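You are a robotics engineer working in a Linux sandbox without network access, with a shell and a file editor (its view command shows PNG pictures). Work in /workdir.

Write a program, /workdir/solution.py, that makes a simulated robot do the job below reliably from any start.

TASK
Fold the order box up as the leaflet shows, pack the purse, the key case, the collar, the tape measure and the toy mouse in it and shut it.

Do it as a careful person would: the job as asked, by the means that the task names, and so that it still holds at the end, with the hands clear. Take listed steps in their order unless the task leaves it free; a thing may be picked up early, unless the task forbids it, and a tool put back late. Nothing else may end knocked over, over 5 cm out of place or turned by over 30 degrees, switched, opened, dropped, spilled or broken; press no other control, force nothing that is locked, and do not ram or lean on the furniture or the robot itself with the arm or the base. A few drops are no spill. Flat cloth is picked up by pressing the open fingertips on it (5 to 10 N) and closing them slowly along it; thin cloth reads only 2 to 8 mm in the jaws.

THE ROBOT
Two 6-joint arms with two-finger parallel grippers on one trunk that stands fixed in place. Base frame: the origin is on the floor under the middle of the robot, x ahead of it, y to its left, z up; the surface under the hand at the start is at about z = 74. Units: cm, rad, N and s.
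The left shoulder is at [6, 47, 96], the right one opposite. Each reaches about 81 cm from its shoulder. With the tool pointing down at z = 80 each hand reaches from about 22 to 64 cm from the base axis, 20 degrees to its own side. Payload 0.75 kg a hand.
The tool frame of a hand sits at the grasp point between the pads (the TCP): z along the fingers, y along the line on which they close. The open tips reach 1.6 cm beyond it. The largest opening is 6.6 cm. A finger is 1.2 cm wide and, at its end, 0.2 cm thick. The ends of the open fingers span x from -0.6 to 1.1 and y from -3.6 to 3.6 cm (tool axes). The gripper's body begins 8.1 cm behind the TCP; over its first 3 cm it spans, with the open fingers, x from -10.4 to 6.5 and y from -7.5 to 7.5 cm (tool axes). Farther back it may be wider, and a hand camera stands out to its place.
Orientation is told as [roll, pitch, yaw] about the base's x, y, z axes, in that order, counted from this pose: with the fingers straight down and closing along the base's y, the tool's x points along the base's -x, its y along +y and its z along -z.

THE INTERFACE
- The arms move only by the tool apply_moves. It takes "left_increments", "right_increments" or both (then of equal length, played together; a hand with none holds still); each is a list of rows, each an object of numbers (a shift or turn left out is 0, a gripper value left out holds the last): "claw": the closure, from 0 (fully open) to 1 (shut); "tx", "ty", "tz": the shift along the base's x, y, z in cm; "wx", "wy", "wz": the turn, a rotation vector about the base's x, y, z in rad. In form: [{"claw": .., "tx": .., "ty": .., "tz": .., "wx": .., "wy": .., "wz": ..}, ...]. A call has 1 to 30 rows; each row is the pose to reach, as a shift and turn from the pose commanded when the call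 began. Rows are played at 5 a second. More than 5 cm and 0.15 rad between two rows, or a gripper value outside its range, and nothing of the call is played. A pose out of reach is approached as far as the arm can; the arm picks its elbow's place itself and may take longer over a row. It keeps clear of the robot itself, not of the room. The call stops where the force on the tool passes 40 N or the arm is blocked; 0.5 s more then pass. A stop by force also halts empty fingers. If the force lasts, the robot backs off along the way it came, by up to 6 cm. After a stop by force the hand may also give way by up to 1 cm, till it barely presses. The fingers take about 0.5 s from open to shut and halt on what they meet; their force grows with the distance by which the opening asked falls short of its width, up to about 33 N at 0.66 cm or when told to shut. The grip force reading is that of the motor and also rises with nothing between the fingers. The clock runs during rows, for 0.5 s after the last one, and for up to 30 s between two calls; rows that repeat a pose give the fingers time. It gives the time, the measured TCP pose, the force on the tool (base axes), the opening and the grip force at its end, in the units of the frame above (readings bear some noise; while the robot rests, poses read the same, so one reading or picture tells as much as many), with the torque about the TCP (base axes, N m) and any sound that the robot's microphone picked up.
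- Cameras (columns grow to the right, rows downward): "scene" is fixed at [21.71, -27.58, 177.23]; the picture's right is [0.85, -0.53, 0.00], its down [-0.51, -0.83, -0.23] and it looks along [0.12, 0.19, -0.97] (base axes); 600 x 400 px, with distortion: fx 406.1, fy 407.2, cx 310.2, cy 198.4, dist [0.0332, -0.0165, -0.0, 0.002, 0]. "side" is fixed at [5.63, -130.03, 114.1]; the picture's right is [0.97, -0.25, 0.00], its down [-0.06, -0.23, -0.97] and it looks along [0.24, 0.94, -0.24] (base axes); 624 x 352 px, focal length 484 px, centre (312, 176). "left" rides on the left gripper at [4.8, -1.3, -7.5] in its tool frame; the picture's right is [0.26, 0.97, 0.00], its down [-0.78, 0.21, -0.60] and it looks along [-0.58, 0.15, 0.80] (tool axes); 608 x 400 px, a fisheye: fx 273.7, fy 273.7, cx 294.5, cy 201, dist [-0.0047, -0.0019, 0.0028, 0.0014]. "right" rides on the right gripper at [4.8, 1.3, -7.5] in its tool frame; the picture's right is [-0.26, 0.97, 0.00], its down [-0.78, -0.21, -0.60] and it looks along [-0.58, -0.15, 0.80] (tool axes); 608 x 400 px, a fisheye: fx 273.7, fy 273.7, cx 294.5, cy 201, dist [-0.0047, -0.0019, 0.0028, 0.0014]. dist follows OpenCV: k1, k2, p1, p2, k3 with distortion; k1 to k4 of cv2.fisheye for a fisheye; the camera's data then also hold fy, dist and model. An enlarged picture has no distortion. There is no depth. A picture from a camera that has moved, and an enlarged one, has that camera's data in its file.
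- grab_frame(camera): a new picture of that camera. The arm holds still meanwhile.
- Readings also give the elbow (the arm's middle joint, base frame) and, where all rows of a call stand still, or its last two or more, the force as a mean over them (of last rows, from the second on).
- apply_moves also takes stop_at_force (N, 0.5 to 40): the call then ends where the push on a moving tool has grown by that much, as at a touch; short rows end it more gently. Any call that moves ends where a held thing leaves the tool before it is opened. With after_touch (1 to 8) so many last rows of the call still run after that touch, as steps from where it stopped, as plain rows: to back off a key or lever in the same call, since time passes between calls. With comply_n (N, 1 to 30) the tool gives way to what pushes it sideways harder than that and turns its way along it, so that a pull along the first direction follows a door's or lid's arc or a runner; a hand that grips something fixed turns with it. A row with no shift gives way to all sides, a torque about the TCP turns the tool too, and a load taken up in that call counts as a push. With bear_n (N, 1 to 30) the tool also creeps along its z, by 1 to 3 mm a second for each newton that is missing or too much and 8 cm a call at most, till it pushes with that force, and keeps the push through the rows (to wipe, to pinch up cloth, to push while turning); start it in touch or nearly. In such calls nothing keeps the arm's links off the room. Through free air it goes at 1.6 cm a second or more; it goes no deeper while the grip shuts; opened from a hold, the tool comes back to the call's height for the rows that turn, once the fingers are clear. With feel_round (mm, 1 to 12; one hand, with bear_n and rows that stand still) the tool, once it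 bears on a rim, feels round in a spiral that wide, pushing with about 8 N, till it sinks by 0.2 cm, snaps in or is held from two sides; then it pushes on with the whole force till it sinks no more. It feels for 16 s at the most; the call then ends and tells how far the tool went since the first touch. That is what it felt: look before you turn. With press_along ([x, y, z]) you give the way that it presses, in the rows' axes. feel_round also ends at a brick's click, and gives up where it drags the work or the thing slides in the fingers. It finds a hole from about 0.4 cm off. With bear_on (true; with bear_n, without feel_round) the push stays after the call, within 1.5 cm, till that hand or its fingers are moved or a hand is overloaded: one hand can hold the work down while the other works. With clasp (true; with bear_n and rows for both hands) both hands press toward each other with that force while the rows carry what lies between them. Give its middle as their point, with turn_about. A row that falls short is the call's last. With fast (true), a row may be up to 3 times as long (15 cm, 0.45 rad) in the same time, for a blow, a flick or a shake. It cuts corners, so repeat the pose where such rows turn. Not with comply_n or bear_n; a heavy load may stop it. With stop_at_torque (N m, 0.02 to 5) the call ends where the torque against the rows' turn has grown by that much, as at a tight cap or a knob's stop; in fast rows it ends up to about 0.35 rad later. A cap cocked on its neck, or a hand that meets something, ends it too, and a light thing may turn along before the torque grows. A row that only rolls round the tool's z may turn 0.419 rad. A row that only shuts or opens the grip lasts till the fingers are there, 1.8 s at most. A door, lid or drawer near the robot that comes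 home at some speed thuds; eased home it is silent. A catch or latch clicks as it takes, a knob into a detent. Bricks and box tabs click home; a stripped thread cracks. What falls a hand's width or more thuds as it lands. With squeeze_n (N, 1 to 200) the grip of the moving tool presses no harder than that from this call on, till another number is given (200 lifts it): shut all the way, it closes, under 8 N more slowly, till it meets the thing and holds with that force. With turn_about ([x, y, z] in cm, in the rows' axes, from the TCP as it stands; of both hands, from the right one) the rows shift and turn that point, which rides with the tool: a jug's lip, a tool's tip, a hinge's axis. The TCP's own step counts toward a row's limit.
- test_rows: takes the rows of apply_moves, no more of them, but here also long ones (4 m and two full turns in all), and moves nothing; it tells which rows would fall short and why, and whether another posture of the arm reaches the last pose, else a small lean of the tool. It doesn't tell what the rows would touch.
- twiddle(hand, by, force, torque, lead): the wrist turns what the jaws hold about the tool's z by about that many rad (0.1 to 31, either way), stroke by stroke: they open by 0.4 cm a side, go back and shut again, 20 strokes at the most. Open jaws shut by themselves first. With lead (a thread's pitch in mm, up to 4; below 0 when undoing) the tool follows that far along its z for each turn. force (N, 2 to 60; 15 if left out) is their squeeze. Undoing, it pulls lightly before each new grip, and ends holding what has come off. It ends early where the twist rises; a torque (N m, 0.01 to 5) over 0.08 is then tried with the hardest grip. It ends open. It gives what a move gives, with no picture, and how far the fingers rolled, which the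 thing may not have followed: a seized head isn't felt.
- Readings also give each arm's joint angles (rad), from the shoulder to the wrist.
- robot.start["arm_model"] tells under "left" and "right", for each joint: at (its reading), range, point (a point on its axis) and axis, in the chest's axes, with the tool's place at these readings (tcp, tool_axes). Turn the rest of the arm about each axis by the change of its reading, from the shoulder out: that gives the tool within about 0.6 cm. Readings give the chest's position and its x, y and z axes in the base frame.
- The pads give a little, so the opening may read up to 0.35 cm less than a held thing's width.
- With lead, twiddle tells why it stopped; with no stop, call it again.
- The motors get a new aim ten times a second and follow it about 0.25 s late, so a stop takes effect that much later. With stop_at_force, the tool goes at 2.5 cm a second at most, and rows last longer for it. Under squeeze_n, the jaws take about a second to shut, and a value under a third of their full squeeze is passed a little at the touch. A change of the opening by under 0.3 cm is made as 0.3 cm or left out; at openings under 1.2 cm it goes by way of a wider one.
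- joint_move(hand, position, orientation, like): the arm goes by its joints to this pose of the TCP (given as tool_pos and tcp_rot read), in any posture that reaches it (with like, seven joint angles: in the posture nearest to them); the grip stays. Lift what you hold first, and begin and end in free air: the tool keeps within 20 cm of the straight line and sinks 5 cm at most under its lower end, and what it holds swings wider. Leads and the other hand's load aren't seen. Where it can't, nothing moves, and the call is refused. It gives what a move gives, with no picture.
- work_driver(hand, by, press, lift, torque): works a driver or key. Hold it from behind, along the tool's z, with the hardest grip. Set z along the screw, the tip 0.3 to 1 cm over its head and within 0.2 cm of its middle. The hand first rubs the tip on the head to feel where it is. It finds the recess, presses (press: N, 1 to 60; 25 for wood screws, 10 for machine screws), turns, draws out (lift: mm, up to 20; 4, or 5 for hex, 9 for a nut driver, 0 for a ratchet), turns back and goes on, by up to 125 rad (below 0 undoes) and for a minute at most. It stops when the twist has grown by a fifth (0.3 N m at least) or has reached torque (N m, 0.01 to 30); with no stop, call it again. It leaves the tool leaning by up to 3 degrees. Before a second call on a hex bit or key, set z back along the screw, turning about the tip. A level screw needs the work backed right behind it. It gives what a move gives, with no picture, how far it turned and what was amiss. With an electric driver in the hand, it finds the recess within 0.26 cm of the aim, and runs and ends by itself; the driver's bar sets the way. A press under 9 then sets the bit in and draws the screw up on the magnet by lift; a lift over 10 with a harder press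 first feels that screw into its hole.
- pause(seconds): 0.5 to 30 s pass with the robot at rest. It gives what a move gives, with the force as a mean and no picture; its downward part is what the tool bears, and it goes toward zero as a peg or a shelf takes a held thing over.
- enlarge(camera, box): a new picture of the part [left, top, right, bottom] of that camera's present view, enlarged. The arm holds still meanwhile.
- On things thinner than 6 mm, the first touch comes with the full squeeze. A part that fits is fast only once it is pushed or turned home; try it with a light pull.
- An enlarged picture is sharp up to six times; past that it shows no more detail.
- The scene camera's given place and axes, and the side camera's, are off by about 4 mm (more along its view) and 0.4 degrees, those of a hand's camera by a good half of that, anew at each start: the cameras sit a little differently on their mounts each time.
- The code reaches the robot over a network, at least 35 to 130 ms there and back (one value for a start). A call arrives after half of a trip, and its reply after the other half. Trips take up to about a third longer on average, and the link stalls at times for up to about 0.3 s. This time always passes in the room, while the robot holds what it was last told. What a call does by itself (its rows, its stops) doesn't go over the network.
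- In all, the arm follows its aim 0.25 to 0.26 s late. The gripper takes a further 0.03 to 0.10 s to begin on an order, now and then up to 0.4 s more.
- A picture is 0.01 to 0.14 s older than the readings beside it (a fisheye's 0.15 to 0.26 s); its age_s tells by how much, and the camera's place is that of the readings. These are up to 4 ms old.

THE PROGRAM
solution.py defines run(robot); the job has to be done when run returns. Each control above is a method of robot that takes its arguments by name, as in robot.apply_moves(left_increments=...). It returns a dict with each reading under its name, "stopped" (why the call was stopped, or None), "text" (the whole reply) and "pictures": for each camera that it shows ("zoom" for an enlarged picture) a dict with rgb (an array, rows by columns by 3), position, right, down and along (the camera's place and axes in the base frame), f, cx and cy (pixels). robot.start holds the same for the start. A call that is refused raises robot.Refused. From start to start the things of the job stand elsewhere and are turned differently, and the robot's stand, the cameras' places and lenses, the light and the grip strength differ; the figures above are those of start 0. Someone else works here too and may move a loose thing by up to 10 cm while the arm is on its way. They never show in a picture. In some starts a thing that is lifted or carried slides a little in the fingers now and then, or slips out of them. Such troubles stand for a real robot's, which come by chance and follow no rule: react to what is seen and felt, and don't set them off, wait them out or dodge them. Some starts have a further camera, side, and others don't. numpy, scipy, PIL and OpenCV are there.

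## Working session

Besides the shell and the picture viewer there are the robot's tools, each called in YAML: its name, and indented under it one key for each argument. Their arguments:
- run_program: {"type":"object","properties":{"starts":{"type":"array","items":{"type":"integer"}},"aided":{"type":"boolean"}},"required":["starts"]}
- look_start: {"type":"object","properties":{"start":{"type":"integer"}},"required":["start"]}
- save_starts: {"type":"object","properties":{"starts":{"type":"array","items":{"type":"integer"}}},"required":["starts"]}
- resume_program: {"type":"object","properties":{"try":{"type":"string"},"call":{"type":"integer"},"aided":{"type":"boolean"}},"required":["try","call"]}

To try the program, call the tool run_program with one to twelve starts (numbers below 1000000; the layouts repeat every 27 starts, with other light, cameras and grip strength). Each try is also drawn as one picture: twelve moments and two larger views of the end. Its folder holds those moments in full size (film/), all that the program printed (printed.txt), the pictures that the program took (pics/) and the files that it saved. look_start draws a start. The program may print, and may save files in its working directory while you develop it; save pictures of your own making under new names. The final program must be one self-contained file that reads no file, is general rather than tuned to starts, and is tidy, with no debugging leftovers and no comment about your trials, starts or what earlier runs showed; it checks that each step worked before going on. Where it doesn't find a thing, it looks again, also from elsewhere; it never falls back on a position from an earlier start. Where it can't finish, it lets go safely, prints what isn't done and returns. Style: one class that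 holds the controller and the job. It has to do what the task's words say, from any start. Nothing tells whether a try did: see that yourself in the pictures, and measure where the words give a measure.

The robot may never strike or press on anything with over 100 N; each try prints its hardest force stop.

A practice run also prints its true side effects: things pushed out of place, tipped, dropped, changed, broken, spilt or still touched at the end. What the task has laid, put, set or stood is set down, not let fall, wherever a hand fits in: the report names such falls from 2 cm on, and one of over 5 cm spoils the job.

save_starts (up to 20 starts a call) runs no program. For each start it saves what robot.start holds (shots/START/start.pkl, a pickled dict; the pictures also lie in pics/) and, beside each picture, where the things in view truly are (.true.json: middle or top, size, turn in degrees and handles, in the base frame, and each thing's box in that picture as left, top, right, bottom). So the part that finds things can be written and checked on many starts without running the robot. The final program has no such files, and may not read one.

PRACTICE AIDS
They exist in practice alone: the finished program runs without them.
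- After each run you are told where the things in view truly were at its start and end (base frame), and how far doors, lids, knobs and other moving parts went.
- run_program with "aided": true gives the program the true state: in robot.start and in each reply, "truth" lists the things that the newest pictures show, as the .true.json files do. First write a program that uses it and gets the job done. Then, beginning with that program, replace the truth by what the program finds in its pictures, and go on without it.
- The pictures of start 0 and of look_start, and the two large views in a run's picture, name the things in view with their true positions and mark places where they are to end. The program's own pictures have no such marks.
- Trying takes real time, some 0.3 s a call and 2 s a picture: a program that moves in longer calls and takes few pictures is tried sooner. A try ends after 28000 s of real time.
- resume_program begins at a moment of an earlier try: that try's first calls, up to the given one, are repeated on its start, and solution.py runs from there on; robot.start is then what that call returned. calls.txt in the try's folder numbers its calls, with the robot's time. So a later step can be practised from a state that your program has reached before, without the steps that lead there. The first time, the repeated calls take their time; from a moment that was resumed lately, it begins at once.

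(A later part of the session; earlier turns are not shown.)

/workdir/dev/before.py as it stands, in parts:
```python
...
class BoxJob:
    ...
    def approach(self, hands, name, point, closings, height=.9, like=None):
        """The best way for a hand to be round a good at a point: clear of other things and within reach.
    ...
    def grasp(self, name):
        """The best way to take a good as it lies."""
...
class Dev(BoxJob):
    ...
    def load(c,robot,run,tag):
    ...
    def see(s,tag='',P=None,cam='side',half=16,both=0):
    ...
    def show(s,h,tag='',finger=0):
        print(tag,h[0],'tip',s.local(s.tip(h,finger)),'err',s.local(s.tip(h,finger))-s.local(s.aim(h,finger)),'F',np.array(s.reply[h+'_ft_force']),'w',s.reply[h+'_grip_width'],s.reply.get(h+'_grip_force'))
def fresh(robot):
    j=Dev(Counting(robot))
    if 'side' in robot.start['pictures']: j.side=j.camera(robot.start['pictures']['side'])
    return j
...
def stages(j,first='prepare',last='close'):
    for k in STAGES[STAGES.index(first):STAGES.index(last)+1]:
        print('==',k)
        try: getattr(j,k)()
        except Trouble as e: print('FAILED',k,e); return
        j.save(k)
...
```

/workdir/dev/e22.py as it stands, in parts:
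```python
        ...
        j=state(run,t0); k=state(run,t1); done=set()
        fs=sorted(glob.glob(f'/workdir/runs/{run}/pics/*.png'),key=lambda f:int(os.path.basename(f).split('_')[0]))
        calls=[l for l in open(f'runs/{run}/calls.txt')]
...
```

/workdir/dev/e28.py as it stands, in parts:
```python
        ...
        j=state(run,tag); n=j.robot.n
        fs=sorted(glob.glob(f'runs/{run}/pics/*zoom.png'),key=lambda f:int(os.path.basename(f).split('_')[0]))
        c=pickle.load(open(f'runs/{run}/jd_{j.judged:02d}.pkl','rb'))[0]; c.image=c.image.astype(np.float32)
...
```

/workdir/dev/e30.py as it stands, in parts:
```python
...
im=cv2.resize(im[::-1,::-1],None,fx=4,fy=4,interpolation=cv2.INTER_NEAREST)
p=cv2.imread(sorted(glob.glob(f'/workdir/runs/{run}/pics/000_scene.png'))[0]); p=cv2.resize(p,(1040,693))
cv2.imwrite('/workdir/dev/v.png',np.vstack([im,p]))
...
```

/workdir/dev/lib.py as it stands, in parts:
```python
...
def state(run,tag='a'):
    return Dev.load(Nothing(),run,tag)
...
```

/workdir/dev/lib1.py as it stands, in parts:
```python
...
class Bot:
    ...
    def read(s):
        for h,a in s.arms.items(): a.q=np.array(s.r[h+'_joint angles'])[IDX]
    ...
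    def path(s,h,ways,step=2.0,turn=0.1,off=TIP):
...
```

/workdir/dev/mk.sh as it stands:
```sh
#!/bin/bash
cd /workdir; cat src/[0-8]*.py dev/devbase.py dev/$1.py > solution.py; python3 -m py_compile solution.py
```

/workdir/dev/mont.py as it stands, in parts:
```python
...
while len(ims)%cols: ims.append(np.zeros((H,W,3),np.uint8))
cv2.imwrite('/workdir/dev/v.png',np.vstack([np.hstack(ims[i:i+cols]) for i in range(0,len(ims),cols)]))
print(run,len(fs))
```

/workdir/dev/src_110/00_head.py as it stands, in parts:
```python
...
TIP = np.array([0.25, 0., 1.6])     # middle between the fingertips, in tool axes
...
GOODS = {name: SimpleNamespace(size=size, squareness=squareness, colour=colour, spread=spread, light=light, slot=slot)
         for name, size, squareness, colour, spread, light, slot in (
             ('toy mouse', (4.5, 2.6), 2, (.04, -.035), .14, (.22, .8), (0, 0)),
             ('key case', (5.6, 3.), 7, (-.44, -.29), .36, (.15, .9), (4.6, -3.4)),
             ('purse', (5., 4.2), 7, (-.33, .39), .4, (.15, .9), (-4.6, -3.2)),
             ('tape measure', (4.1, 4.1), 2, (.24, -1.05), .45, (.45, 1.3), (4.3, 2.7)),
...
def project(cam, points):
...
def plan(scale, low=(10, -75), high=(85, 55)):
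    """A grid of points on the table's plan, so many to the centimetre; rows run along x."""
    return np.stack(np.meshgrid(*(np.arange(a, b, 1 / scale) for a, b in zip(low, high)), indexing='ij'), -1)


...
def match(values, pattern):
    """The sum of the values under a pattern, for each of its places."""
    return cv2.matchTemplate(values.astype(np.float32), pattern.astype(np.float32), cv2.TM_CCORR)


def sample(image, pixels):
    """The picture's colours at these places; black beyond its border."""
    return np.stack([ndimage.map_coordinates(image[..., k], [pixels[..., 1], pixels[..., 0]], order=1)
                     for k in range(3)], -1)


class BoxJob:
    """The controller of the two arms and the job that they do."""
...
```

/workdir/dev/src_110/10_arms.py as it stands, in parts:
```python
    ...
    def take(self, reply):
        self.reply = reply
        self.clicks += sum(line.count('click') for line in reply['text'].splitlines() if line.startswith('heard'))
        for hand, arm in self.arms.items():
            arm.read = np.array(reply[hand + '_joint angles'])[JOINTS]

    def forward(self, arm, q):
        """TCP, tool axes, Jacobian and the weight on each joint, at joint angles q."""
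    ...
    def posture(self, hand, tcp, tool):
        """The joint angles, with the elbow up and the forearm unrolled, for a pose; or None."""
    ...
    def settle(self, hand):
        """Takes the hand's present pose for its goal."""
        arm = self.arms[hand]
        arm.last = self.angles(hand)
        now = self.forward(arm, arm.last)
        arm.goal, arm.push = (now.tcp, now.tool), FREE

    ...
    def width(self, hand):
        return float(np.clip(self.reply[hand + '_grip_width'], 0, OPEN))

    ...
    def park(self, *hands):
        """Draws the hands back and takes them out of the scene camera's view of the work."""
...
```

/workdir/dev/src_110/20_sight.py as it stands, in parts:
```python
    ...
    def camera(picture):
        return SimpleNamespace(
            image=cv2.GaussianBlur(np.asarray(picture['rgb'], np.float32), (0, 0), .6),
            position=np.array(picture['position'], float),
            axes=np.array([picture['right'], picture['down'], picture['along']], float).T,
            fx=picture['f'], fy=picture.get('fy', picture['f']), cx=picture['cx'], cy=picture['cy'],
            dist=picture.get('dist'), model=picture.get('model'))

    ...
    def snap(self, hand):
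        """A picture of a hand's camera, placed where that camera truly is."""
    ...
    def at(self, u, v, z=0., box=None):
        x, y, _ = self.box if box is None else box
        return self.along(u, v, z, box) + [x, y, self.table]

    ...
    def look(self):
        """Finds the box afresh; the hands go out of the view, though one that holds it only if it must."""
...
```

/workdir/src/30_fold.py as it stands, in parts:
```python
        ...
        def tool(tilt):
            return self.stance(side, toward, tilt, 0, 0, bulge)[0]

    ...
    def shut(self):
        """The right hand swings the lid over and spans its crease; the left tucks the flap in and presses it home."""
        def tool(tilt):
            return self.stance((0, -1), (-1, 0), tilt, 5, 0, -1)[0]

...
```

```bash
cd /workdir; cat > dev/patch.py <<'E'
# patch.py run x y half first last step  -> crops of all overhead pictures round a table point
import sys,glob,json,os,cv2,numpy as np
sys.path.insert(0,'/workdir/dev'); from lib import *
run=sys.argv[1]; x,y,h=map(float,sys.argv[2:5]); a,b,st=map(int,sys.argv[5:8])
fs=[f for f in sorted(glob.glob(f'/workdir/runs/{run}/pics/*.png'),key=lambda f:int(os.path.basename(f).split('_')[0])) if f.endswith(('zoom.png','scene.png')) and a<=int(os.path.basename(f).split('_')[0])<=b]
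ims=[]
for f in fs:
    m=json.load(open(f[:-4]+'.json')); m['rgb']=cv2.imread(f); c=BoxJob.camera(m)
    g=plan(60/h,(x-h,y-h),(x+h-1e-6,y+h-1e-6)); p=project(c,np.insert(g,2,75,-1))
    im=sample(np.float32(m['rgb']),p)[::-1,::-1].astype(np.uint8).copy()
    if (im[55:65,55:65].sum(-1)==0).any(): continue
    cv2.putText(im,os.path.basename(f).split('_')[0],(2,12),0,.4,(0,255,0),1); ims.append(im)
ims=ims[::st]
while len(ims)%10: ims.append(np.zeros_like(ims[0]))
cv2.imwrite('/workdir/dev/v.png',np.vstack([np.hstack(ims[i:i+10]) for i in range(0,len(ims),10)])); print(len(ims))
E
python3 dev/patch.py 110_start146 37 24 7 0 999 2; cp dev/v.png dev/m0.png; python3 dev/mont.py runs/110_start140 3 .7 -9:
```

```text
40
runs/110_start140 9
```

View /workdir/dev/m0.png

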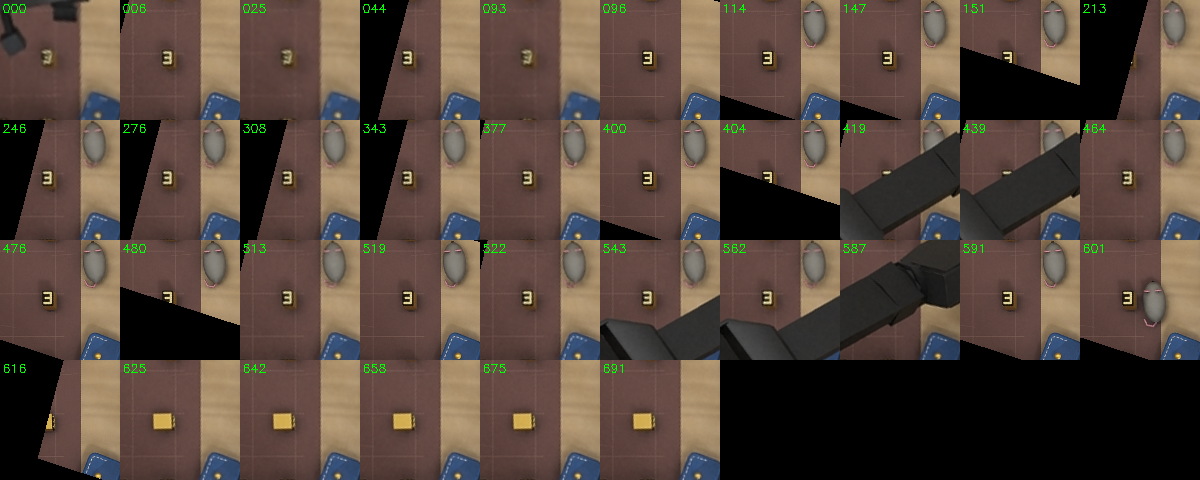

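View /workdir/dev/v.png

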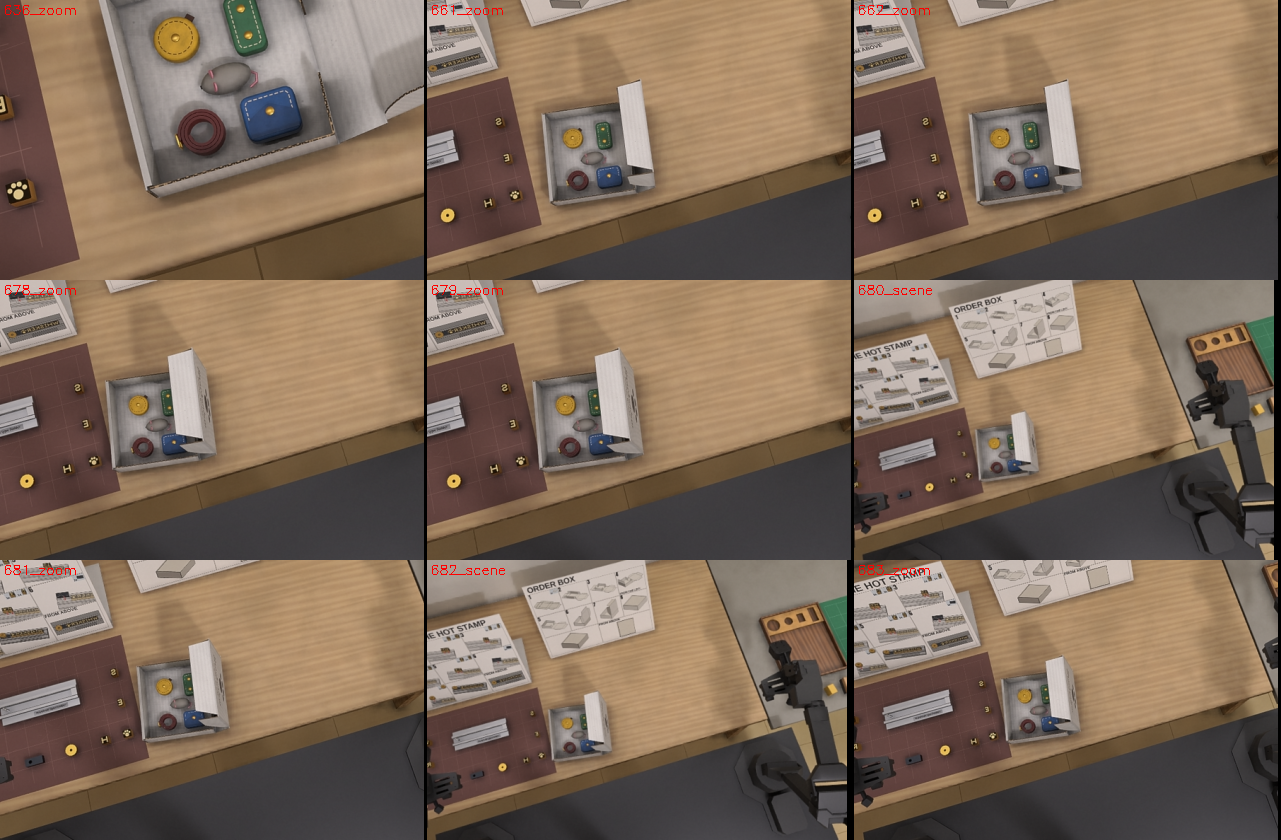

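```bash
cd /workdir; sed -n '575,603p' runs/110_start140/calls.txt | awk '{printf "%s %s %s; ",$1,$2,substr($4,1,5)}'; echo; sed -n '/^6[0-9][0-9]/p' runs/110_start139/calls.txt | head -0; tail -38 runs/110_start139/calls.txt | awk '{printf "%s %s %s; ",$1,$2,substr($4,1,5)}'; ls runs/110_start140/film; python3 dev/patch.py 110_start144 58 2 12 0 999 2
```

```text
575 1185.7 enlar; 576 1186.0 enlar; 577 1186.5 enlar; 578 1186.6 enlar; 579 1187.1 enlar; 580 1191.7 apply; 581 1192.8 apply; 582 1194.4 apply; 583 1197.3 apply; 584 1198.9 apply; 585 1204.1 apply; 586 1206.7 apply; 587 1209.4 apply; 588 1211.4 apply; 589 1214.8 apply; 590 1216.2 apply; 591 1218.3 apply; 592 1219.7 apply; 593 1221.1 apply; 594 1222.8 apply; 595 1224.8 apply; 596 1227.4 apply; 597 1229.5 apply; 598 1230.8 apply; 599 1231.6 apply; 600 1232.8 apply; 601 1233.5 joint; 602 1234.3 joint; 603 1239.1 apply; 
563 1199.9 enlar; 564 1200.1 enlar; 565 1200.8 enlar; 566 1201.2 enlar; 567 1201.7 enlar; 568 1202.0 enlar; 569 1202.6 enlar; 570 1203.0 enlar; 571 1203.5 enlar; 572 1203.6 enlar; 573 1204.2 enlar; 574 1208.7 apply; 575 1209.9 apply; 576 1211.5 apply; 577 1214.5 apply; 578 1216.1 apply; 579 1221.3 apply; 580 1224.0 apply; 581 1226.8 apply; 582 1228.8 apply; 583 1232.2 apply; 584 1233.9 apply; 585 1236.2 apply; 586 1237.6 apply; 587 1239.0 apply; 588 1240.8 apply; 589 1242.8 apply; 590 1245.2 apply; 591 1248.2 apply; 592 1258.8 pause; 593 1261.2 apply; 594 1263.9 apply; 595 1268.3 apply; 596 1268.4 enlar; 597 1268.7 enlar; 598 1273.8 apply; 599 1273.8 grab_; 600 1278.3 apply; 00_0s.png
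01_45s.png
02_83s.png
03_139s.png
04_223s.png
05_313s.png
06_486s.png
07_658s.png
08_816s.png
09_1010s.png
10_1183s.png
11_1273s.png
20
```

View /workdir/runs/110_start140/film.png

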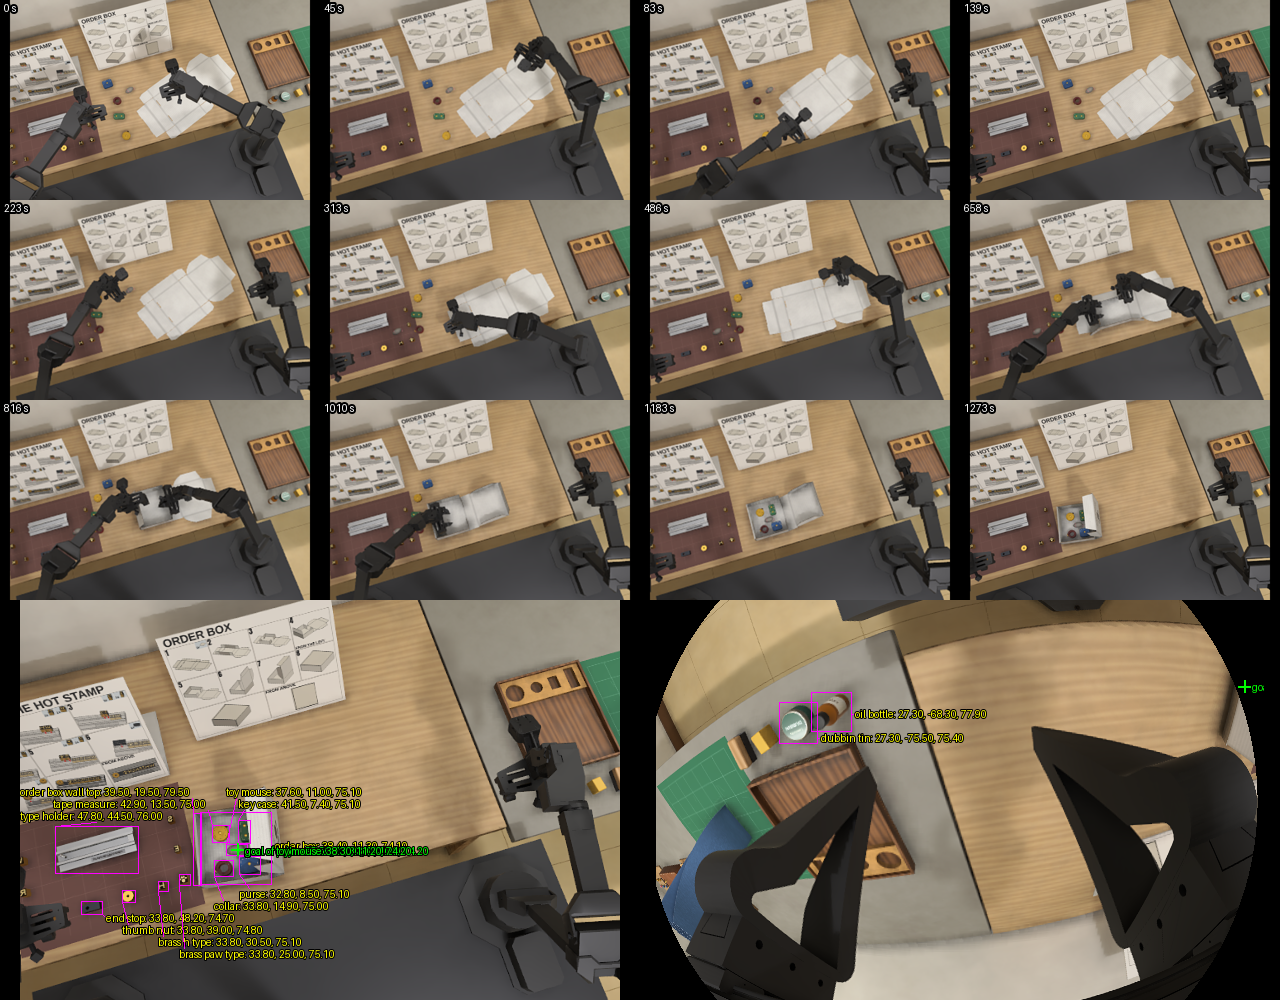

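```bash
cd /workdir; cat > dev/x10.py <<'E'
import contextlib
def run(robot):
    with open('log.txt','w',buffering=1) as f, contextlib.redirect_stdout(f):
        j=fresh(robot); j.cheat=0
        stages(j,last='prepare')
E
cat > dev/x11.py <<'E'
def begin(robot,packed=True):
    j=Dev.load(robot,open('/workdir/dev/ref.txt').read().strip(),'prepare'); j.take(robot.start); j.verbose=1
    for h,a in j.arms.items():
        p=j.forward(a,a.read); a.command,a.origin,a.lost,a.opening=a.read.copy(),(p.tcp,p.tool),True,j.width(h); j.settle(h); a.parked=False
    j.park('left','right')
    j.standing=True; j.box=np.array([38.8,4.8,0])
    for k in j.folds: j.folds[k]=0 if k in('base','lid') else 95 if 'wing' in k else 65 if k=='flap' else 34 if k=='back wall' else 90
    j.look()
    if packed:
        for n,g in GOODS.items(): j.goods[n][:2]=j.at(*g.slot)[:2]
    j.only=('lid','top','inner','back wall')
    return j
def run(robot):
    j=begin(robot); j.see('begin',j.at(0,0,6),half=14,both=1)
    try: j.shut()
    except Trouble as e: print(e); j.see('stop',j.at(0,0,6),half=11,both=1); j.snap('left'); j.snap('right')
E
dev/mk.sh x10
```

```text
(no output)
```

run_program:
  starts: [140,146]

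```text
start 140: the program ran to its end; ended at 141 s after 75 calls; force stops 0; side effects: none; picture: runs/111_start140/film.png
truly, at the start (base frame, cm): order box middle [41.1, -21.2, 74.1], turned -159.0 degrees; purse middle [60.4, 11.0, 74.9], turned 95.0 degrees; order box inside top [41.1, -21.3, 74.2], turned -159.0 degrees; key case middle [41.7, 9.3, 74.9], turned -105.0 degrees; collar middle [49.9, 8.3, 74.8], turned 105.0 degrees; tape measure middle [31.2, 8.1, 74.8], turned -33.0 degrees; toy mouse middle [54.0, 0.8, 74.9], turned 112.0 degrees; brass paw type middle [33.8, 25.0, 75.1], turned -90.0 degrees; brass e type middle [41.8, 25.0, 75.1], turned -90.0 degrees; brass h type middle [33.8, 30.5, 75.1], turned -90.0 degrees; brass s type middle [49.8, 25.0, 75.1], turned -90.0 degrees; order box right side middle [30.1, -25.5, 74.1], turned to -0.0 degrees (shut 90.0, open 0.0); order box front wall middle [37.0, -10.8, 74.1], turned to -0.0 degrees (shut 90.0, open 0.0); order box wall top middle [36.0, -8.1, 74.1], turned to -0.0 degrees (shut 90.0, open 0.0); order box right front ear middle [26.1, -15.1, 74.1], turned to -0.0 degrees (shut 90.0, open 0.0); order box back wall middle [45.1, -31.6, 74.1], turned to -0.0 degrees (shut 90.0, open 0.0)
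truly, at the end (base frame, cm): order box middle [40.3, -21.2, 74.1], turned -159.0 degrees; purse middle [60.4, 11.0, 74.9], turned 95.0 degrees; order box inside top [40.4, -21.3, 74.2], turned -159.0 degrees; key case middle [41.7, 9.3, 74.9], turned -105.0 degrees; collar middle [49.9, 8.3, 74.8], turned 105.0 degrees; tape measure middle [31.2, 8.1, 74.8], turned -33.0 degrees; toy mouse middle [54.0, 0.8, 74.9], turned 112.0 degrees; end stop middle [33.8, 48.2, 74.7], turned -90.0 degrees; thumb nut middle [33.8, 39.0, 74.8], turned -90.0 degrees; oil bottle middle [27.3, -68.3, 77.9], turned -90.0 degrees; order box right lid wing middle [38.3, -46.0, 74.1], turned to 0.0 degrees (shut 90.0, open 0.0); brass h type middle [33.8, 30.5, 75.1], turned -90.0 degrees; order box right back ear middle [33.4, -35.8, 74.1], turned to 0.1 degrees (shut 90.0, open 0.0); brass paw type middle [33.8, 25.0, 75.1], turned -90.0 degrees; type holder middle [47.8, 44.5, 76.0], turned -90.0 degrees; dubbin tin middle [27.3, -75.5, 75.4], turned -90.0 degrees
truly, parts that move: order box right side turns from 90 (shut) to 0 (open) degrees: -0 at the start, -0 to -0 on the way, -0 at the end; order box front wall turns from 90 (shut) to 0 (open) degrees: -0 at the start, -0.1 to 0.1 on the way, 0 at the end; order box wall top turns from 90 (shut) to 0 (open) degrees: -0 at the start, -0.1 to -0 on the way, -0.1 at the end; order box right front ear turns from 90 (shut) to 0 (open) degrees: -0 at the start, -0 to 0.2 on the way, 0.2 at the end; order box back wall turns from 90 (shut) to 0 (open) degrees: -0 at the start, -0 to 0.1 on the way, -0 at the end; order box right lid wing turns from 90 (shut) to 0 (open) degrees: 0 at the start, 0 to 0 on the way, 0 at the end; order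 box right back ear turns from 90 (shut) to 0 (open) degrees: 0 at the start, 0 to 0.1 on the way, 0.1 at the end; order box inner wall turns from 90 (shut) to 0 (open) degrees: -0 at the start, -0 to 0.2 on the way, 0.1 at the end

start 146: the program ran to its end; ended at 143 s after 75 calls; force stops 0; side effects: none; picture: runs/111_start146/film.png
truly, at the start (base frame, cm): order box middle [42.0, -13.2, 74.1], turned 174.0 degrees; purse middle [30.1, 19.1, 74.9], turned 159.0 degrees; order box inside top [41.9, -13.4, 74.2], turned 174.0 degrees; key case middle [60.1, 8.2, 74.9], turned 128.0 degrees; collar middle [39.5, 12.8, 74.8], turned -150.0 degrees; tape measure middle [29.3, 7.9, 74.8], turned -112.0 degrees; toy mouse middle [51.6, 15.4, 74.9], turned 7.0 degrees; order box right side middle [30.2, -11.9, 74.1], turned to 0.0 degrees (shut 90.0, open 0.0); order box front wall middle [43.2, -2.1, 74.1], turned to -0.0 degrees (shut 90.0, open 0.0); order box back wall middle [40.7, -24.3, 74.1], turned to -0.0 degrees (shut 90.0, open 0.0); order box wall top middle [43.5, 0.8, 74.1], turned to -0.0 degrees (shut 90.0, open 0.0); order box right front ear middle [31.5, -0.9, 74.1], turned to -0.0 degrees (shut 90.0, open 0.0); order box left side middle [53.7, -14.5, 74.1], turned to 0.0 degrees (shut 90.0, open 0.0); order box right back ear middle [29.0, -23.0, 74.1], turned to 0.0 degrees (shut 90.0, open 0.0); order box inner wall middle [43.8, 3.7, 74.1], turned to -0.0 degrees (shut 90.0, open 0.0); order box left front ear middle [54.9, -3.5, 74.1], turned to -0.0 degrees (shut 90.0, open 0.0)
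truly, at the end (base frame, cm): order box middle [41.2, -13.5, 74.1], turned 174.0 degrees; purse middle [30.1, 19.1, 74.9], turned 159.0 degrees; order box inside top [41.2, -13.7, 74.2], turned 174.0 degrees; key case middle [60.1, 8.2, 74.9], turned 128.0 degrees; collar middle [39.5, 12.8, 74.8], turned -150.0 degrees; tape measure middle [29.3, 7.9, 74.8], turned -112.0 degrees; toy mouse middle [51.6, 15.4, 74.9], turned 7.0 degrees; end stop middle [28.8, 48.2, 74.7], turned -90.0 degrees; thumb nut middle [28.8, 39.0, 74.8], turned -90.0 degrees; oil bottle middle [22.3, -68.3, 77.9], turned -90.0 degrees; brass h type middle [28.8, 30.5, 75.1], turned -90.0 degrees; order box lid flap middle [38.0, -45.7, 74.1], turned to 0.0 degrees (shut 90.0, open 0.0); type holder middle [42.8, 44.5, 76.0], turned -90.0 degrees; order box right lid wing middle [28.2, -34.7, 74.1], turned to 0.0 degrees (shut 90.0, open 0.0); brass paw type middle [28.8, 25.0, 75.1], turned -90.0 degrees; order box lid middle [39.1, -35.4, 74.1], turned to 0.0 degrees (shut 90.0, open 0.0)
truly, parts that move: order box right side turns from 90 (shut) to 0 (open) degrees: 0 at the start, 0 to 0 on the way, -0 at the end; order box front wall turns from 90 (shut) to 0 (open) degrees: -0 at the start, -0.1 to -0 on the way, 0 at the end; order box back wall turns from 90 (shut) to 0 (open) degrees: -0 at the start, -0 to -0 on the way, -0 at the end; order box wall top turns from 90 (shut) to 0 (open) degrees: -0 at the start, -0.1 to -0 on the way, -0 at the end; order box right front ear turns from 90 (shut) to 0 (open) degrees: -0 at the start, -0 to 0.1 on the way, 0.1 at the end; order box left side turns from 90 (shut) to 0 (open) degrees: 0 at the start, 0 to 0 on the way, 0 at the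 end; order box right back ear turns from 90 (shut) to 0 (open) degrees: 0 at the start, 0 to 0.1 on the way, 0.1 at the end; order box inner wall turns from 90 (shut) to 0 (open) degrees: -0 at the start, -0 to 0.2 on the way, 0.1 at the end
```

```bash
cd /workdir; echo 111_start140 > dev/ref.txt; dev/mk.sh x11
```

```text
(no output)
```

resume_program:
  try: "110_start140"
  call: 579
  aided: true

```text
start 140: the program ran to its end; ended at 1250 s after 40 calls; force stops 0; side effects: none; picture: runs/112_start140/film.png
truly, at the start (base frame, cm): order box middle [41.1, -21.2, 74.1], turned -159.0 degrees; purse middle [60.4, 11.0, 74.9], turned 95.0 degrees; order box inside top [41.1, -21.3, 74.2], turned -159.0 degrees; key case middle [41.7, 9.3, 74.9], turned -105.0 degrees; collar middle [49.9, 8.3, 74.8], turned 105.0 degrees; tape measure middle [31.2, 8.1, 74.8], turned -33.0 degrees; toy mouse middle [54.0, 0.8, 74.9], turned 112.0 degrees; brass paw type middle [33.8, 25.0, 75.1], turned -90.0 degrees; brass e type middle [41.8, 25.0, 75.1], turned -90.0 degrees; brass h type middle [33.8, 30.5, 75.1], turned -90.0 degrees; brass s type middle [49.8, 25.0, 75.1], turned -90.0 degrees; order box right side middle [30.1, -25.5, 74.1], turned to -0.0 degrees (shut 90.0, open 0.0); order box front wall middle [37.0, -10.8, 74.1], turned to -0.0 degrees (shut 90.0, open 0.0); order box wall top middle [36.0, -8.1, 74.1], turned to -0.0 degrees (shut 90.0, open 0.0); order box right front ear middle [26.1, -15.1, 74.1], turned to -0.0 degrees (shut 90.0, open 0.0); order box back wall middle [45.1, -31.6, 74.1], turned to -0.0 degrees (shut 90.0, open 0.0)
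truly, at the end (base frame, cm): order box middle [39.2, 5.9, 74.1], turned -179.0 degrees; purse middle [34.2, 2.6, 75.1], turned 91.0 degrees; order box inside top [39.2, 5.8, 74.2], turned -179.0 degrees; key case middle [43.0, 2.8, 75.1], turned -179.0 degrees; collar middle [34.3, 9.0, 75.0], turned 94.0 degrees; tape measure middle [43.5, 9.0, 75.0], turned -43.0 degrees; toy mouse middle [38.6, 5.7, 75.1], turned 94.0 degrees; order box wall top middle [39.1, 14.2, 79.5], turned to 88.8 degrees (shut 90.0, open 0.0); order box front wall middle [39.1, 14.4, 76.8], turned to 89.5 degrees (shut 90.0, open 0.0); order box inner wall middle [39.1, 13.9, 76.9], turned to 90.4 degrees (shut 90.0, open 0.0); order box lid flap middle [39.1, 13.6, 76.6], turned to 85.7 degrees (shut 90.0, open 0.0); order box right front ear middle [32.9, 14.1, 76.8], turned to 89.6 degrees (shut 90.0, open 0.0); order box back wall middle [39.3, -2.6, 76.8], turned to 87.9 degrees (shut 90.0, open 0.0); order box left front ear middle [45.3, 14.2, 76.8], turned to 89.6 degrees (shut 90.0, open 0.0); order box lid middle [39.2, 5.4, 79.2], turned to 94.3 degrees (shut 90.0, open 0.0); order box right back ear middle [33.0, -2.4, 76.8], turned to 89.5 degrees (shut 90.0, open 0.0)
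truly, parts that move: order box right side turns from 90 (shut) to 0 (open) degrees: -0 at the start, -0 to 151.6 on the way, 89.8 at the end; order box front wall turns from 90 (shut) to 0 (open) degrees: -0 at the start, -0.2 to 90.5 on the way, 89.5 at the end; order box wall top turns from 90 (shut) to 0 (open) degrees: -0 at the start, -0.2 to 99.3 on the way, 88.8 at the end; order box right front ear turns from 90 (shut) to 0 (open) degrees: -0 at the start, -34.9 to 154.9 on the way, 89.6 at the end; order box back wall turns from 90 (shut) to 0 (open) degrees: -0 at the start, -0.2 to 90.5 on the way, 87.9 at the end; order box right lid wing turns from 90 (shut) to 0 (open) degrees: 0 at the start, -0.1 to 160.2 on the way, 93.9 at the end; order box right back ear turns from 90 (shut) to 0 (open) degrees: 0 at the start, -34.8 to 156.5 on the way, 89.5 at the end; order box inner wall turns from 90 (shut) to 0 (open) degrees: -0 at the start, -0.1 to 98.2 on the way, 90.4 at the end
look 79 t1190 [38.72  5.38  0.02] err [0. 0.] 0.0 q238/280 IW0?/90 WT0?/90 FW0?/92 BW0?/35 F66/63 FW0?/89 FFE0?/90 FBE0?/90 FWg0?/99 NW0?/90 NFE0?/89 NBE0?/90 NWg0?/95
begin [39.3, 5.2, 74.1] 0 0 LF66 
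  up [39.3, 5.2, 74.1] 0 0 LF66 L13 WT89 IW90 LLW97 RLW94 A90
  slid [39.3, 5.2, 74.1] 0 0 LF66? L25 WT89 IW90 BW90 LLW97? RLW94? A90
  spanned [39.4, 5.3, 74.1] 1 0 LF65 L56 WT89 IW90 BW90 LLW97? RLW94? A91
  left off [39.2, 5.9, 74.1] 0 0 LF65 L66 WT89 IW90? BW90 LLW97 RLW94 A92
 r tip [-0.2  -3.4   7.79] err [-0.2  -0.08 -0.21] F [-9.3 -9.3  4. ] w 6.57 0.0
  tuck 67 88 [39.2, 5.9, 74.1] 1 0 LF96 L70 WT89 IW90 BW89 LLW97? RLW94? A89
 l tip [-0.02  7.34  9.74] err [-0.02 -0.23 -0.12] F [-9.8  7.4  3.2] w 0.0 26.1
 r tip [-0.25 -3.46  7.53] err [-0.25 -0.2  -0.38] F [ -7.9 -10.2   3.9] w 6.54 0.0
  tuck 69 102 [39.2, 5.9, 74.1] 1 0 LF111 L72 WT89 IW90 BW89 LLW97? RLW94? A90
 l tip [0.09 7.05 9.17] err [ 0.09 -0.14  0.08] F [-6.4  7.8  4.2] w 0.0 26.1
 r tip [-0.17 -3.27  7.44] err [-0.17 -0.12 -0.31] F [-10.2 -11.8   4.4] w 6.54 0.1
  tuck 74 104 [39.2, 5.9, 74.1] 1 0 LF110 L77 WT89 IW90 BW89 LLW97? RLW94? A90
 l tip [-0.    7.32  7.6 ] err [-0.   -0.04 -0.1 ] F [0.9 1.3 4.4] w 0.0 25.5
 r tip [-0.19 -3.03  6.88] err [-0.19 -0.15 -0.43] F [-10.8 -13.    4.4] w 6.54 0.0
  tuck 80 100 [39.2, 5.9, 74.1] 1 0 LF101 L84 WT89 IW90 BW88 LLW97? RLW94? A89
 l tip [0.04 7.58 6.08] err [ 0.04 -0.07  0.04] F [2.4 0.7 3.7] w 0.0 25.6
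 r tip [-0.11 -2.71  6.47] err [-0.11 -0.11 -0.26] F [ -8.8 -11.4   3. ] w 6.54 0.1
  in [39.2, 5.9, 74.1] 1 0 LF92 L86 WT89 IW90 BW87 LLW97? RLW94? A88
  pressed [39.2, 5.9, 74.1] 1 0 LF87 L93 WT89 IW90 BW88 LLW97? RLW94? A89
 l tip [-0.18  6.39  5.47] err [-0.18 -0.11 -0.13] F [ 0.7 -1.1  5.3] w 0.0 25.5
  right off [39.2, 5.9, 74.1] 1 0 LF86 L94 WT89 IW90 BW88? LLW97? RLW94 A89
```

```bash
cd /workdir; cat > dev/x12.py <<'E'
def run(robot):
    j=Dev.load(robot,open('/workdir/dev/ref.txt').read().strip(),'prepare'); j.take(robot.start); j.verbose=1
    j.box=np.array([38.72,5.38,0]); j.only=('lid','top','inner','back wall')
    for h,a in j.arms.items(): a.way=np.zeros(6); a.opening=j.width(h); j.settle(h)
    j.see('now',j.at(0,0,6),half=12,both=1); j.show('left'); j.show('right',finger=1); j.show('right',finger=-1)
E
dev/mk.sh x12
```

```text
(no output)
```

resume_program:
  try: "110_start140"
  call: 591
  aided: true

```text
start 140: the program ran to its end; ended at 1218 s after 2 calls; force stops 0; side effects: order box lid is still touched; picture: runs/113_start140/film.png
truly, at the start (base frame, cm): order box middle [41.1, -21.2, 74.1], turned -159.0 degrees; purse middle [60.4, 11.0, 74.9], turned 95.0 degrees; order box inside top [41.1, -21.3, 74.2], turned -159.0 degrees; key case middle [41.7, 9.3, 74.9], turned -105.0 degrees; collar middle [49.9, 8.3, 74.8], turned 105.0 degrees; tape measure middle [31.2, 8.1, 74.8], turned -33.0 degrees; toy mouse middle [54.0, 0.8, 74.9], turned 112.0 degrees; brass paw type middle [33.8, 25.0, 75.1], turned -90.0 degrees; brass e type middle [41.8, 25.0, 75.1], turned -90.0 degrees; brass h type middle [33.8, 30.5, 75.1], turned -90.0 degrees; brass s type middle [49.8, 25.0, 75.1], turned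 -90.0 degrees; order box right side middle [30.1, -25.5, 74.1], turned to -0.0 degrees (shut 90.0, open 0.0); order box front wall middle [37.0, -10.8, 74.1], turned to -0.0 degrees (shut 90.0, open 0.0); order box wall top middle [36.0, -8.1, 74.1], turned to -0.0 degrees (shut 90.0, open 0.0); order box right front ear middle [26.1, -15.1, 74.1], turned to -0.0 degrees (shut 90.0, open 0.0); order box back wall middle [45.1, -31.6, 74.1], turned to -0.0 degrees (shut 90.0, open 0.0)
truly, at the end (base frame, cm): order box middle [39.3, 5.8, 74.1], turned -180.0 degrees; purse middle [34.2, 2.5, 75.1], turned 91.0 degrees; order box inside top [39.3, 5.7, 74.2], turned -180.0 degrees; key case middle [43.1, 2.6, 75.1], turned -179.0 degrees; collar middle [34.4, 8.9, 75.0], turned 94.0 degrees; tape measure middle [43.6, 8.9, 75.0], turned -43.0 degrees; toy mouse middle [38.7, 5.6, 75.1], turned 94.0 degrees; order box lid flap middle [39.2, 14.1, 83.9], turned to 65.0 degrees (shut 90.0, open 0.0); order box back wall middle [39.3, -2.6, 76.8], turned to 90.5 degrees (shut 90.0, open 0.0); order box lid middle [39.3, 4.9, 82.5], turned to 68.1 degrees (shut 90.0, open 0.0); order box wall top middle [39.2, 14.1, 79.5], turned to 88.8 degrees (shut 90.0, open 0.0); order box right back ear middle [33.1, -2.4, 76.8], turned to 90.1 degrees (shut 90.0, open 0.0); order box left back ear middle [45.6, -2.4, 76.8], turned to 90.0 degrees (shut 90.0, open 0.0); order box front wall middle [39.2, 14.3, 76.8], turned to 89.5 degrees (shut 90.0, open 0.0); order box inner wall middle [39.2, 13.8, 76.9], turned to 90.4 degrees (shut 90.0, open 0.0); order box right lid wing middle [30.7, 6.0, 80.6], turned to 93.9 degrees (shut 90.0, open 0.0)
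truly, parts that move: order box right side turns from 90 (shut) to 0 (open) degrees: -0 at the start, -0 to 89.8 on the way, 89.8 at the end; order box front wall turns from 90 (shut) to 0 (open) degrees: -0 at the start, -0 to 90.4 on the way, 89.5 at the end; order box wall top turns from 90 (shut) to 0 (open) degrees: -0 at the start, -0 to 88.8 on the way, 88.8 at the end; order box right front ear turns from 90 (shut) to 0 (open) degrees: -0 at the start, -0 to -0 on the way, -0 at the end; order box back wall turns from 90 (shut) to 0 (open) degrees: -0 at the start, -0 to 90.5 on the way, 90.5 at the end; order box lid flap turns from 90 (shut) to 0 (open) degrees: 65.6 at the start, 65 to 65.6 on the way, 65 at the end; order box inner wall turns from 90 (shut) to 0 (open) degrees: 90.4 at the start, 90.4 to 90.4 on the way, 90.4 at the end; order box left front ear turns from 90 (shut) to 0 (open) degrees: 89.6 at the start, 89.6 to 90 on the way, 89.6 at the end
now [39.3, 5.8, 74.1] 0 0 LF65 L68 WT89 BW90 IW90 A91
 l tip [ 0.21  7.96 10.72] err [0. 0. 0.] F [-8.1  5.7  3.6] w 0.0 25.1
 r tip [-0.03 -3.43  7.57] err [0. 0. 0.] F [-7.2 -8.8  3. ] w 6.57 0.2
 r tip [-0.01 -8.76  3.72] err [0. 0. 0.] F [-7.2 -8.8  3. ] w 6.57 0.2
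```

resume_program:
  try: "110_start140"
  call: 594
  aided: true

```text
start 140: the program ran to its end; ended at 1223 s after 2 calls; force stops 0; side effects: order box lid is still touched; order box flap is still touched; picture: runs/114_start140/film.png
truly, at the start (base frame, cm): order box middle [41.1, -21.2, 74.1], turned -159.0 degrees; purse middle [60.4, 11.0, 74.9], turned 95.0 degrees; order box inside top [41.1, -21.3, 74.2], turned -159.0 degrees; key case middle [41.7, 9.3, 74.9], turned -105.0 degrees; collar middle [49.9, 8.3, 74.8], turned 105.0 degrees; tape measure middle [31.2, 8.1, 74.8], turned -33.0 degrees; toy mouse middle [54.0, 0.8, 74.9], turned 112.0 degrees; brass paw type middle [33.8, 25.0, 75.1], turned -90.0 degrees; brass e type middle [41.8, 25.0, 75.1], turned -90.0 degrees; brass h type middle [33.8, 30.5, 75.1], turned -90.0 degrees; brass s type middle [49.8, 25.0, 75.1], turned -90.0 degrees; order box right side middle [30.1, -25.5, 74.1], turned to -0.0 degrees (shut 90.0, open 0.0); order box front wall middle [37.0, -10.8, 74.1], turned to -0.0 degrees (shut 90.0, open 0.0); order box wall top middle [36.0, -8.1, 74.1], turned to -0.0 degrees (shut 90.0, open 0.0); order box right front ear middle [26.1, -15.1, 74.1], turned to -0.0 degrees (shut 90.0, open 0.0); order box back wall middle [45.1, -31.6, 74.1], turned to -0.0 degrees (shut 90.0, open 0.0)
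truly, at the end (base frame, cm): order box middle [39.3, 5.6, 74.1], turned -179.0 degrees; order box lid flap middle [39.2, 13.0, 81.9], turned to 94.6 degrees (shut 90.0, open 0.0); order box wall top middle [39.2, 13.7, 79.5], turned to 88.9 degrees (shut 90.0, open 0.0); order box back wall middle [39.4, -3.0, 76.8], turned to 88.9 degrees (shut 90.0, open 0.0); order box lid middle [39.3, 4.8, 81.8], turned to 74.3 degrees (shut 90.0, open 0.0); order box front wall middle [39.2, 14.0, 76.8], turned to 90.3 degrees (shut 90.0, open 0.0); order box inner wall middle [39.2, 13.5, 76.8], turned to 90.3 degrees (shut 90.0, open 0.0); order box right back ear middle [33.1, -2.8, 76.8], turned to 89.6 degrees (shut 90.0, open 0.0); order box right lid wing middle [30.7, 5.6, 79.9], turned to 93.8 degrees (shut 90.0, open 0.0); order box left lid wing middle [47.8, 5.8, 79.9], turned to 97.2 degrees (shut 90.0, open 0.0); order box right side middle [30.2, 5.5, 76.8], turned to 89.8 degrees (shut 90.0, open 0.0); order box left side middle [48.4, 5.6, 76.8], turned to 89.4 degrees (shut 90.0, open 0.0); brass e type middle [41.8, 25.0, 75.1], turned -90.0 degrees; brass paw type middle [33.8, 25.0, 75.1], turned -90.0 degrees; brass s type middle [49.8, 25.0, 75.1], turned -90.0 degrees; brass h type middle [33.8, 30.5, 75.1], turned -90.0 degrees
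truly, parts that move: order box right side turns from 90 (shut) to 0 (open) degrees: -0 at the start, -0 to 89.8 on the way, 89.8 at the end; order box front wall turns from 90 (shut) to 0 (open) degrees: -0 at the start, -0 to 90.4 on the way, 90.3 at the end; order box wall top turns from 90 (shut) to 0 (open) degrees: -0 at the start, -0 to 88.9 on the way, 88.9 at the end; order box right front ear turns from 90 (shut) to 0 (open) degrees: -0 at the start, -0 to -0 on the way, -0 at the end; order box back wall turns from 90 (shut) to 0 (open) degrees: -0 at the start, -0 to 90.5 on the way, 88.9 at the end; order box lid flap turns from 90 (shut) to 0 (open) degrees: 65 at the start, 65 to 94.6 on the way, 94.6 at the end; order box lid turns from 90 (shut) to 0 (open) degrees: 68.1 at the start, 68.1 to 76.7 on the way, 74.3 at the end; order box right back ear turns from 90 (shut) to 0 (open) degrees: 90.1 at the start, 89.5 to 90.1 on the way, 89.6 at the end
now [39.3, 5.6, 74.1] 1 0 LF95 L74 WT89 BW89 IW90 RLW94 LLW97 A90
 l tip [0.27 7.28 8.24] err [0. 0. 0.] F [1.9 2.3 8. ] w 0.0 25.1
 r tip [ 0.11 -3.18  7.34] err [0. 0. 0.] F [-10.2 -14.2   6.2] w 6.54 0.2
 r tip [ 0.14 -8.92  4.2 ] err [0. 0. 0.] F [-10.2 -14.2   6.2] w 6.54 0.2
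```

```bash
cd /workdir; cat > dev/e40.py <<'E'
from lib import *
j=state('111_start146','prepare'); j.standing=True; j.box=np.array([37.9,4.3,0.01])
for k in j.folds: j.folds[k]=0 if k in('base','lid') else 95 if 'wing' in k else 65 if k=='flap' else 34 if k=='back wall' else 90
print({k:v.round(1) for k,v in j.goods.items()})
j.goods['collar'][:2]=47.2,19.8; j.goods['tape measure'][:2]=53.3,15.7; j.goods['toy mouse'][:2]=37.4,5
w=j.grasp('key case'); print(w); q=j.posture(w.hand,w.tip-w.tool@TIP,w.tool); print(q, j.arms['left'].limits.T)
print(j.arms['left'].point, j.arms['left'].tcp)
for n,p in (('toy mouse',(36.4,22,0)),('toy mouse',(61.6,3,.5))):
    j.goods[n][:]=p
    try: w=j.grasp(n); print(w)
    except Trouble as e: print(e)
E
cd dev; python3 e40.py; cd ..; python3 dev/mont.py runs/110_start146 4 .5 pics/60[2-9]_left.png pics/61*_left.png pics/62*_left.png pics/63*_left.png
```

```text
{'toy mouse': array([52.2, 15.5,  0.1]), 'purse': array([31. , 19. ,  2.7]), 'tape measure': array([30.2,  8. ,  0. ]), 'collar': array([40.5, 13. ,  0. ]), 'key case': array([61.2,  8.2,  2.3])}
namespace(hand='left', tip=array([61.36,  8.12, 74.69]), tool=array([[-0.59,  0.74,  0.32],
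       [ 0.65,  0.67, -0.36],
       [-0.48,  0.  , -0.87]]), yaw=np.float64(3.8746309394274117), width=3.0, opening=5.0, lean=-29, cost=np.float64(30.942267417222695))
[ 0.57  1.11  0.81  0.19  0.74 -0.37] [[-3.05 -1.82  0.03 -3.05 -1.83 -3.05]
 [ 3.05  1.22  3.11  3.05  2.2   3.05]]
[[  6.    47.    91.19]
 [  6.    47.    95.99]
 [ 12.67  41.4  125.31]
 [ 27.98  28.55 126.11]
 [ 35.63  22.13 126.52]
 [ 35.53  22.23 116.04]] [ 35.44  22.31 106.54]
namespace(hand='left', tip=array([36.47, 22.03, 74.49]), tool=array([[-0.89, -0.43,  0.13],
       [-0.43,  0.9 ,  0.06],
       [-0.14,  0.  , -0.99]]), yaw=np.float64(2.0207963267948967), width=3.005, opening=5.005, lean=-8, cost=np.float64(59.56909653027013))
namespace(hand='left', tip=array([61.49,  3.03, 75.13]), tool=array([[-0.77, -0.05,  0.64],
       [-0.19,  0.97, -0.16],
       [-0.61, -0.24, -0.75]]), yaw=np.float64(1.6207963267948966), width=3.005, opening=5.005, lean=-39, cost=np.float64(188.74437286623444))
runs/110_start146 4
```

View /workdir/dev/v.png

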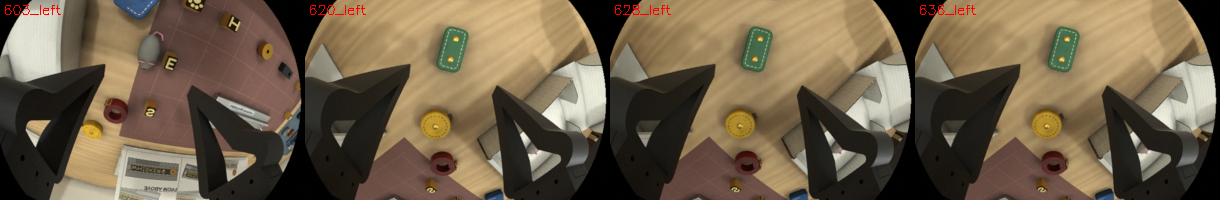

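```bash
cd /workdir; grep -h '^  see ' runs/*/log.txt | python3 -c "
import sys,re,numpy as np
L=[]
for l in sys.stdin:
    m=re.match(r'  see (.*) \[ *(\S+) +(\S+) *\]',l)
    if m:
        d=np.array([float(m[2]),float(m[3])])
        if np.linalg.norm(d)>2: L.append((m[1][:5],*d.round(1),np.linalg.norm(d).round(1)))
print(len(L)); print(sorted(set((a,float(b),float(c),float(d)) for a,b,c,d in L),key=lambda x:x[3]))"
cat > dev/e41.py <<'E'
from lib import *
import time
j=state('111_start146','prepare'); j.box=np.array([37,-16,0.0]); j.heights[:]=0
for n in j.goods: j.goods[n][:2]=30,60
for n in ('toy mouse','key case','purse','collar'):
    out=[]
    for d in (66,68,70,72,73,74,75):
        s=''
        for yaw in np.radians(range(0,180,15)) if n!='collar' else [0]:
            j.goods[n][:]=6+d*np.cos(-.6),47+d*np.sin(-.6),yaw-.6
            t=time.time()
            try: w=j.approach.__func__; way=j.grasp(n); s+='.' if way.hand=='left' and way.cost<70 else 'c' if way.hand=='left' else 'r'
            except Trouble: s+='X'
        out.append(f'{d}:{s}')
    j.goods[n][:2]=30,60
    print(n,*out,round(time.time()-t,1),flush=True)
E
cd dev; timeout 550 python3 e41.py
```

```text
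9
[('purse', -0.2, -2.1, 2.1), ('tape ', -2.4, -1.5, 2.8), ('tape ', -5.0, 2.0, 5.4), ('purse', -6.6, 0.2, 6.6), ('tape ', -6.8, -0.5, 6.8), ('key c', -8.1, -3.5, 8.8), ('purse', -8.9, 0.1, 8.9), ('key c', -3.0, 9.0, 9.5), ('key c', 5.0, 8.4, 9.8)]
toy mouse 66:......cc.... 68:....ccXcc... 70:...ccXXXcc.. 72:..cccXXXccc. 73:XXcXXXXXXXcX 74:XXXXXXXXXXXX 75:XXXXXXXXXXXX 0.4
key case 66:............ 68:....ccccc... 70:...ccccccc.. 72:..cXcccccXc. 73:XXXXcXcXcXXX 74:XXXXXXXXXXXX 75:XXXXXXXXXXXX 0.1
purse 66:............ 68:............ 70:...c.....c.. 72:..cXcc.ccXc. 73:XXXXXXcXXXXX 74:XXXXXXXXXXXX 75:XXXXXXXXXXXX 0.1
collar 66:. 68:. 70:. 72:. 73:c 74:X 75:X 0.6
```

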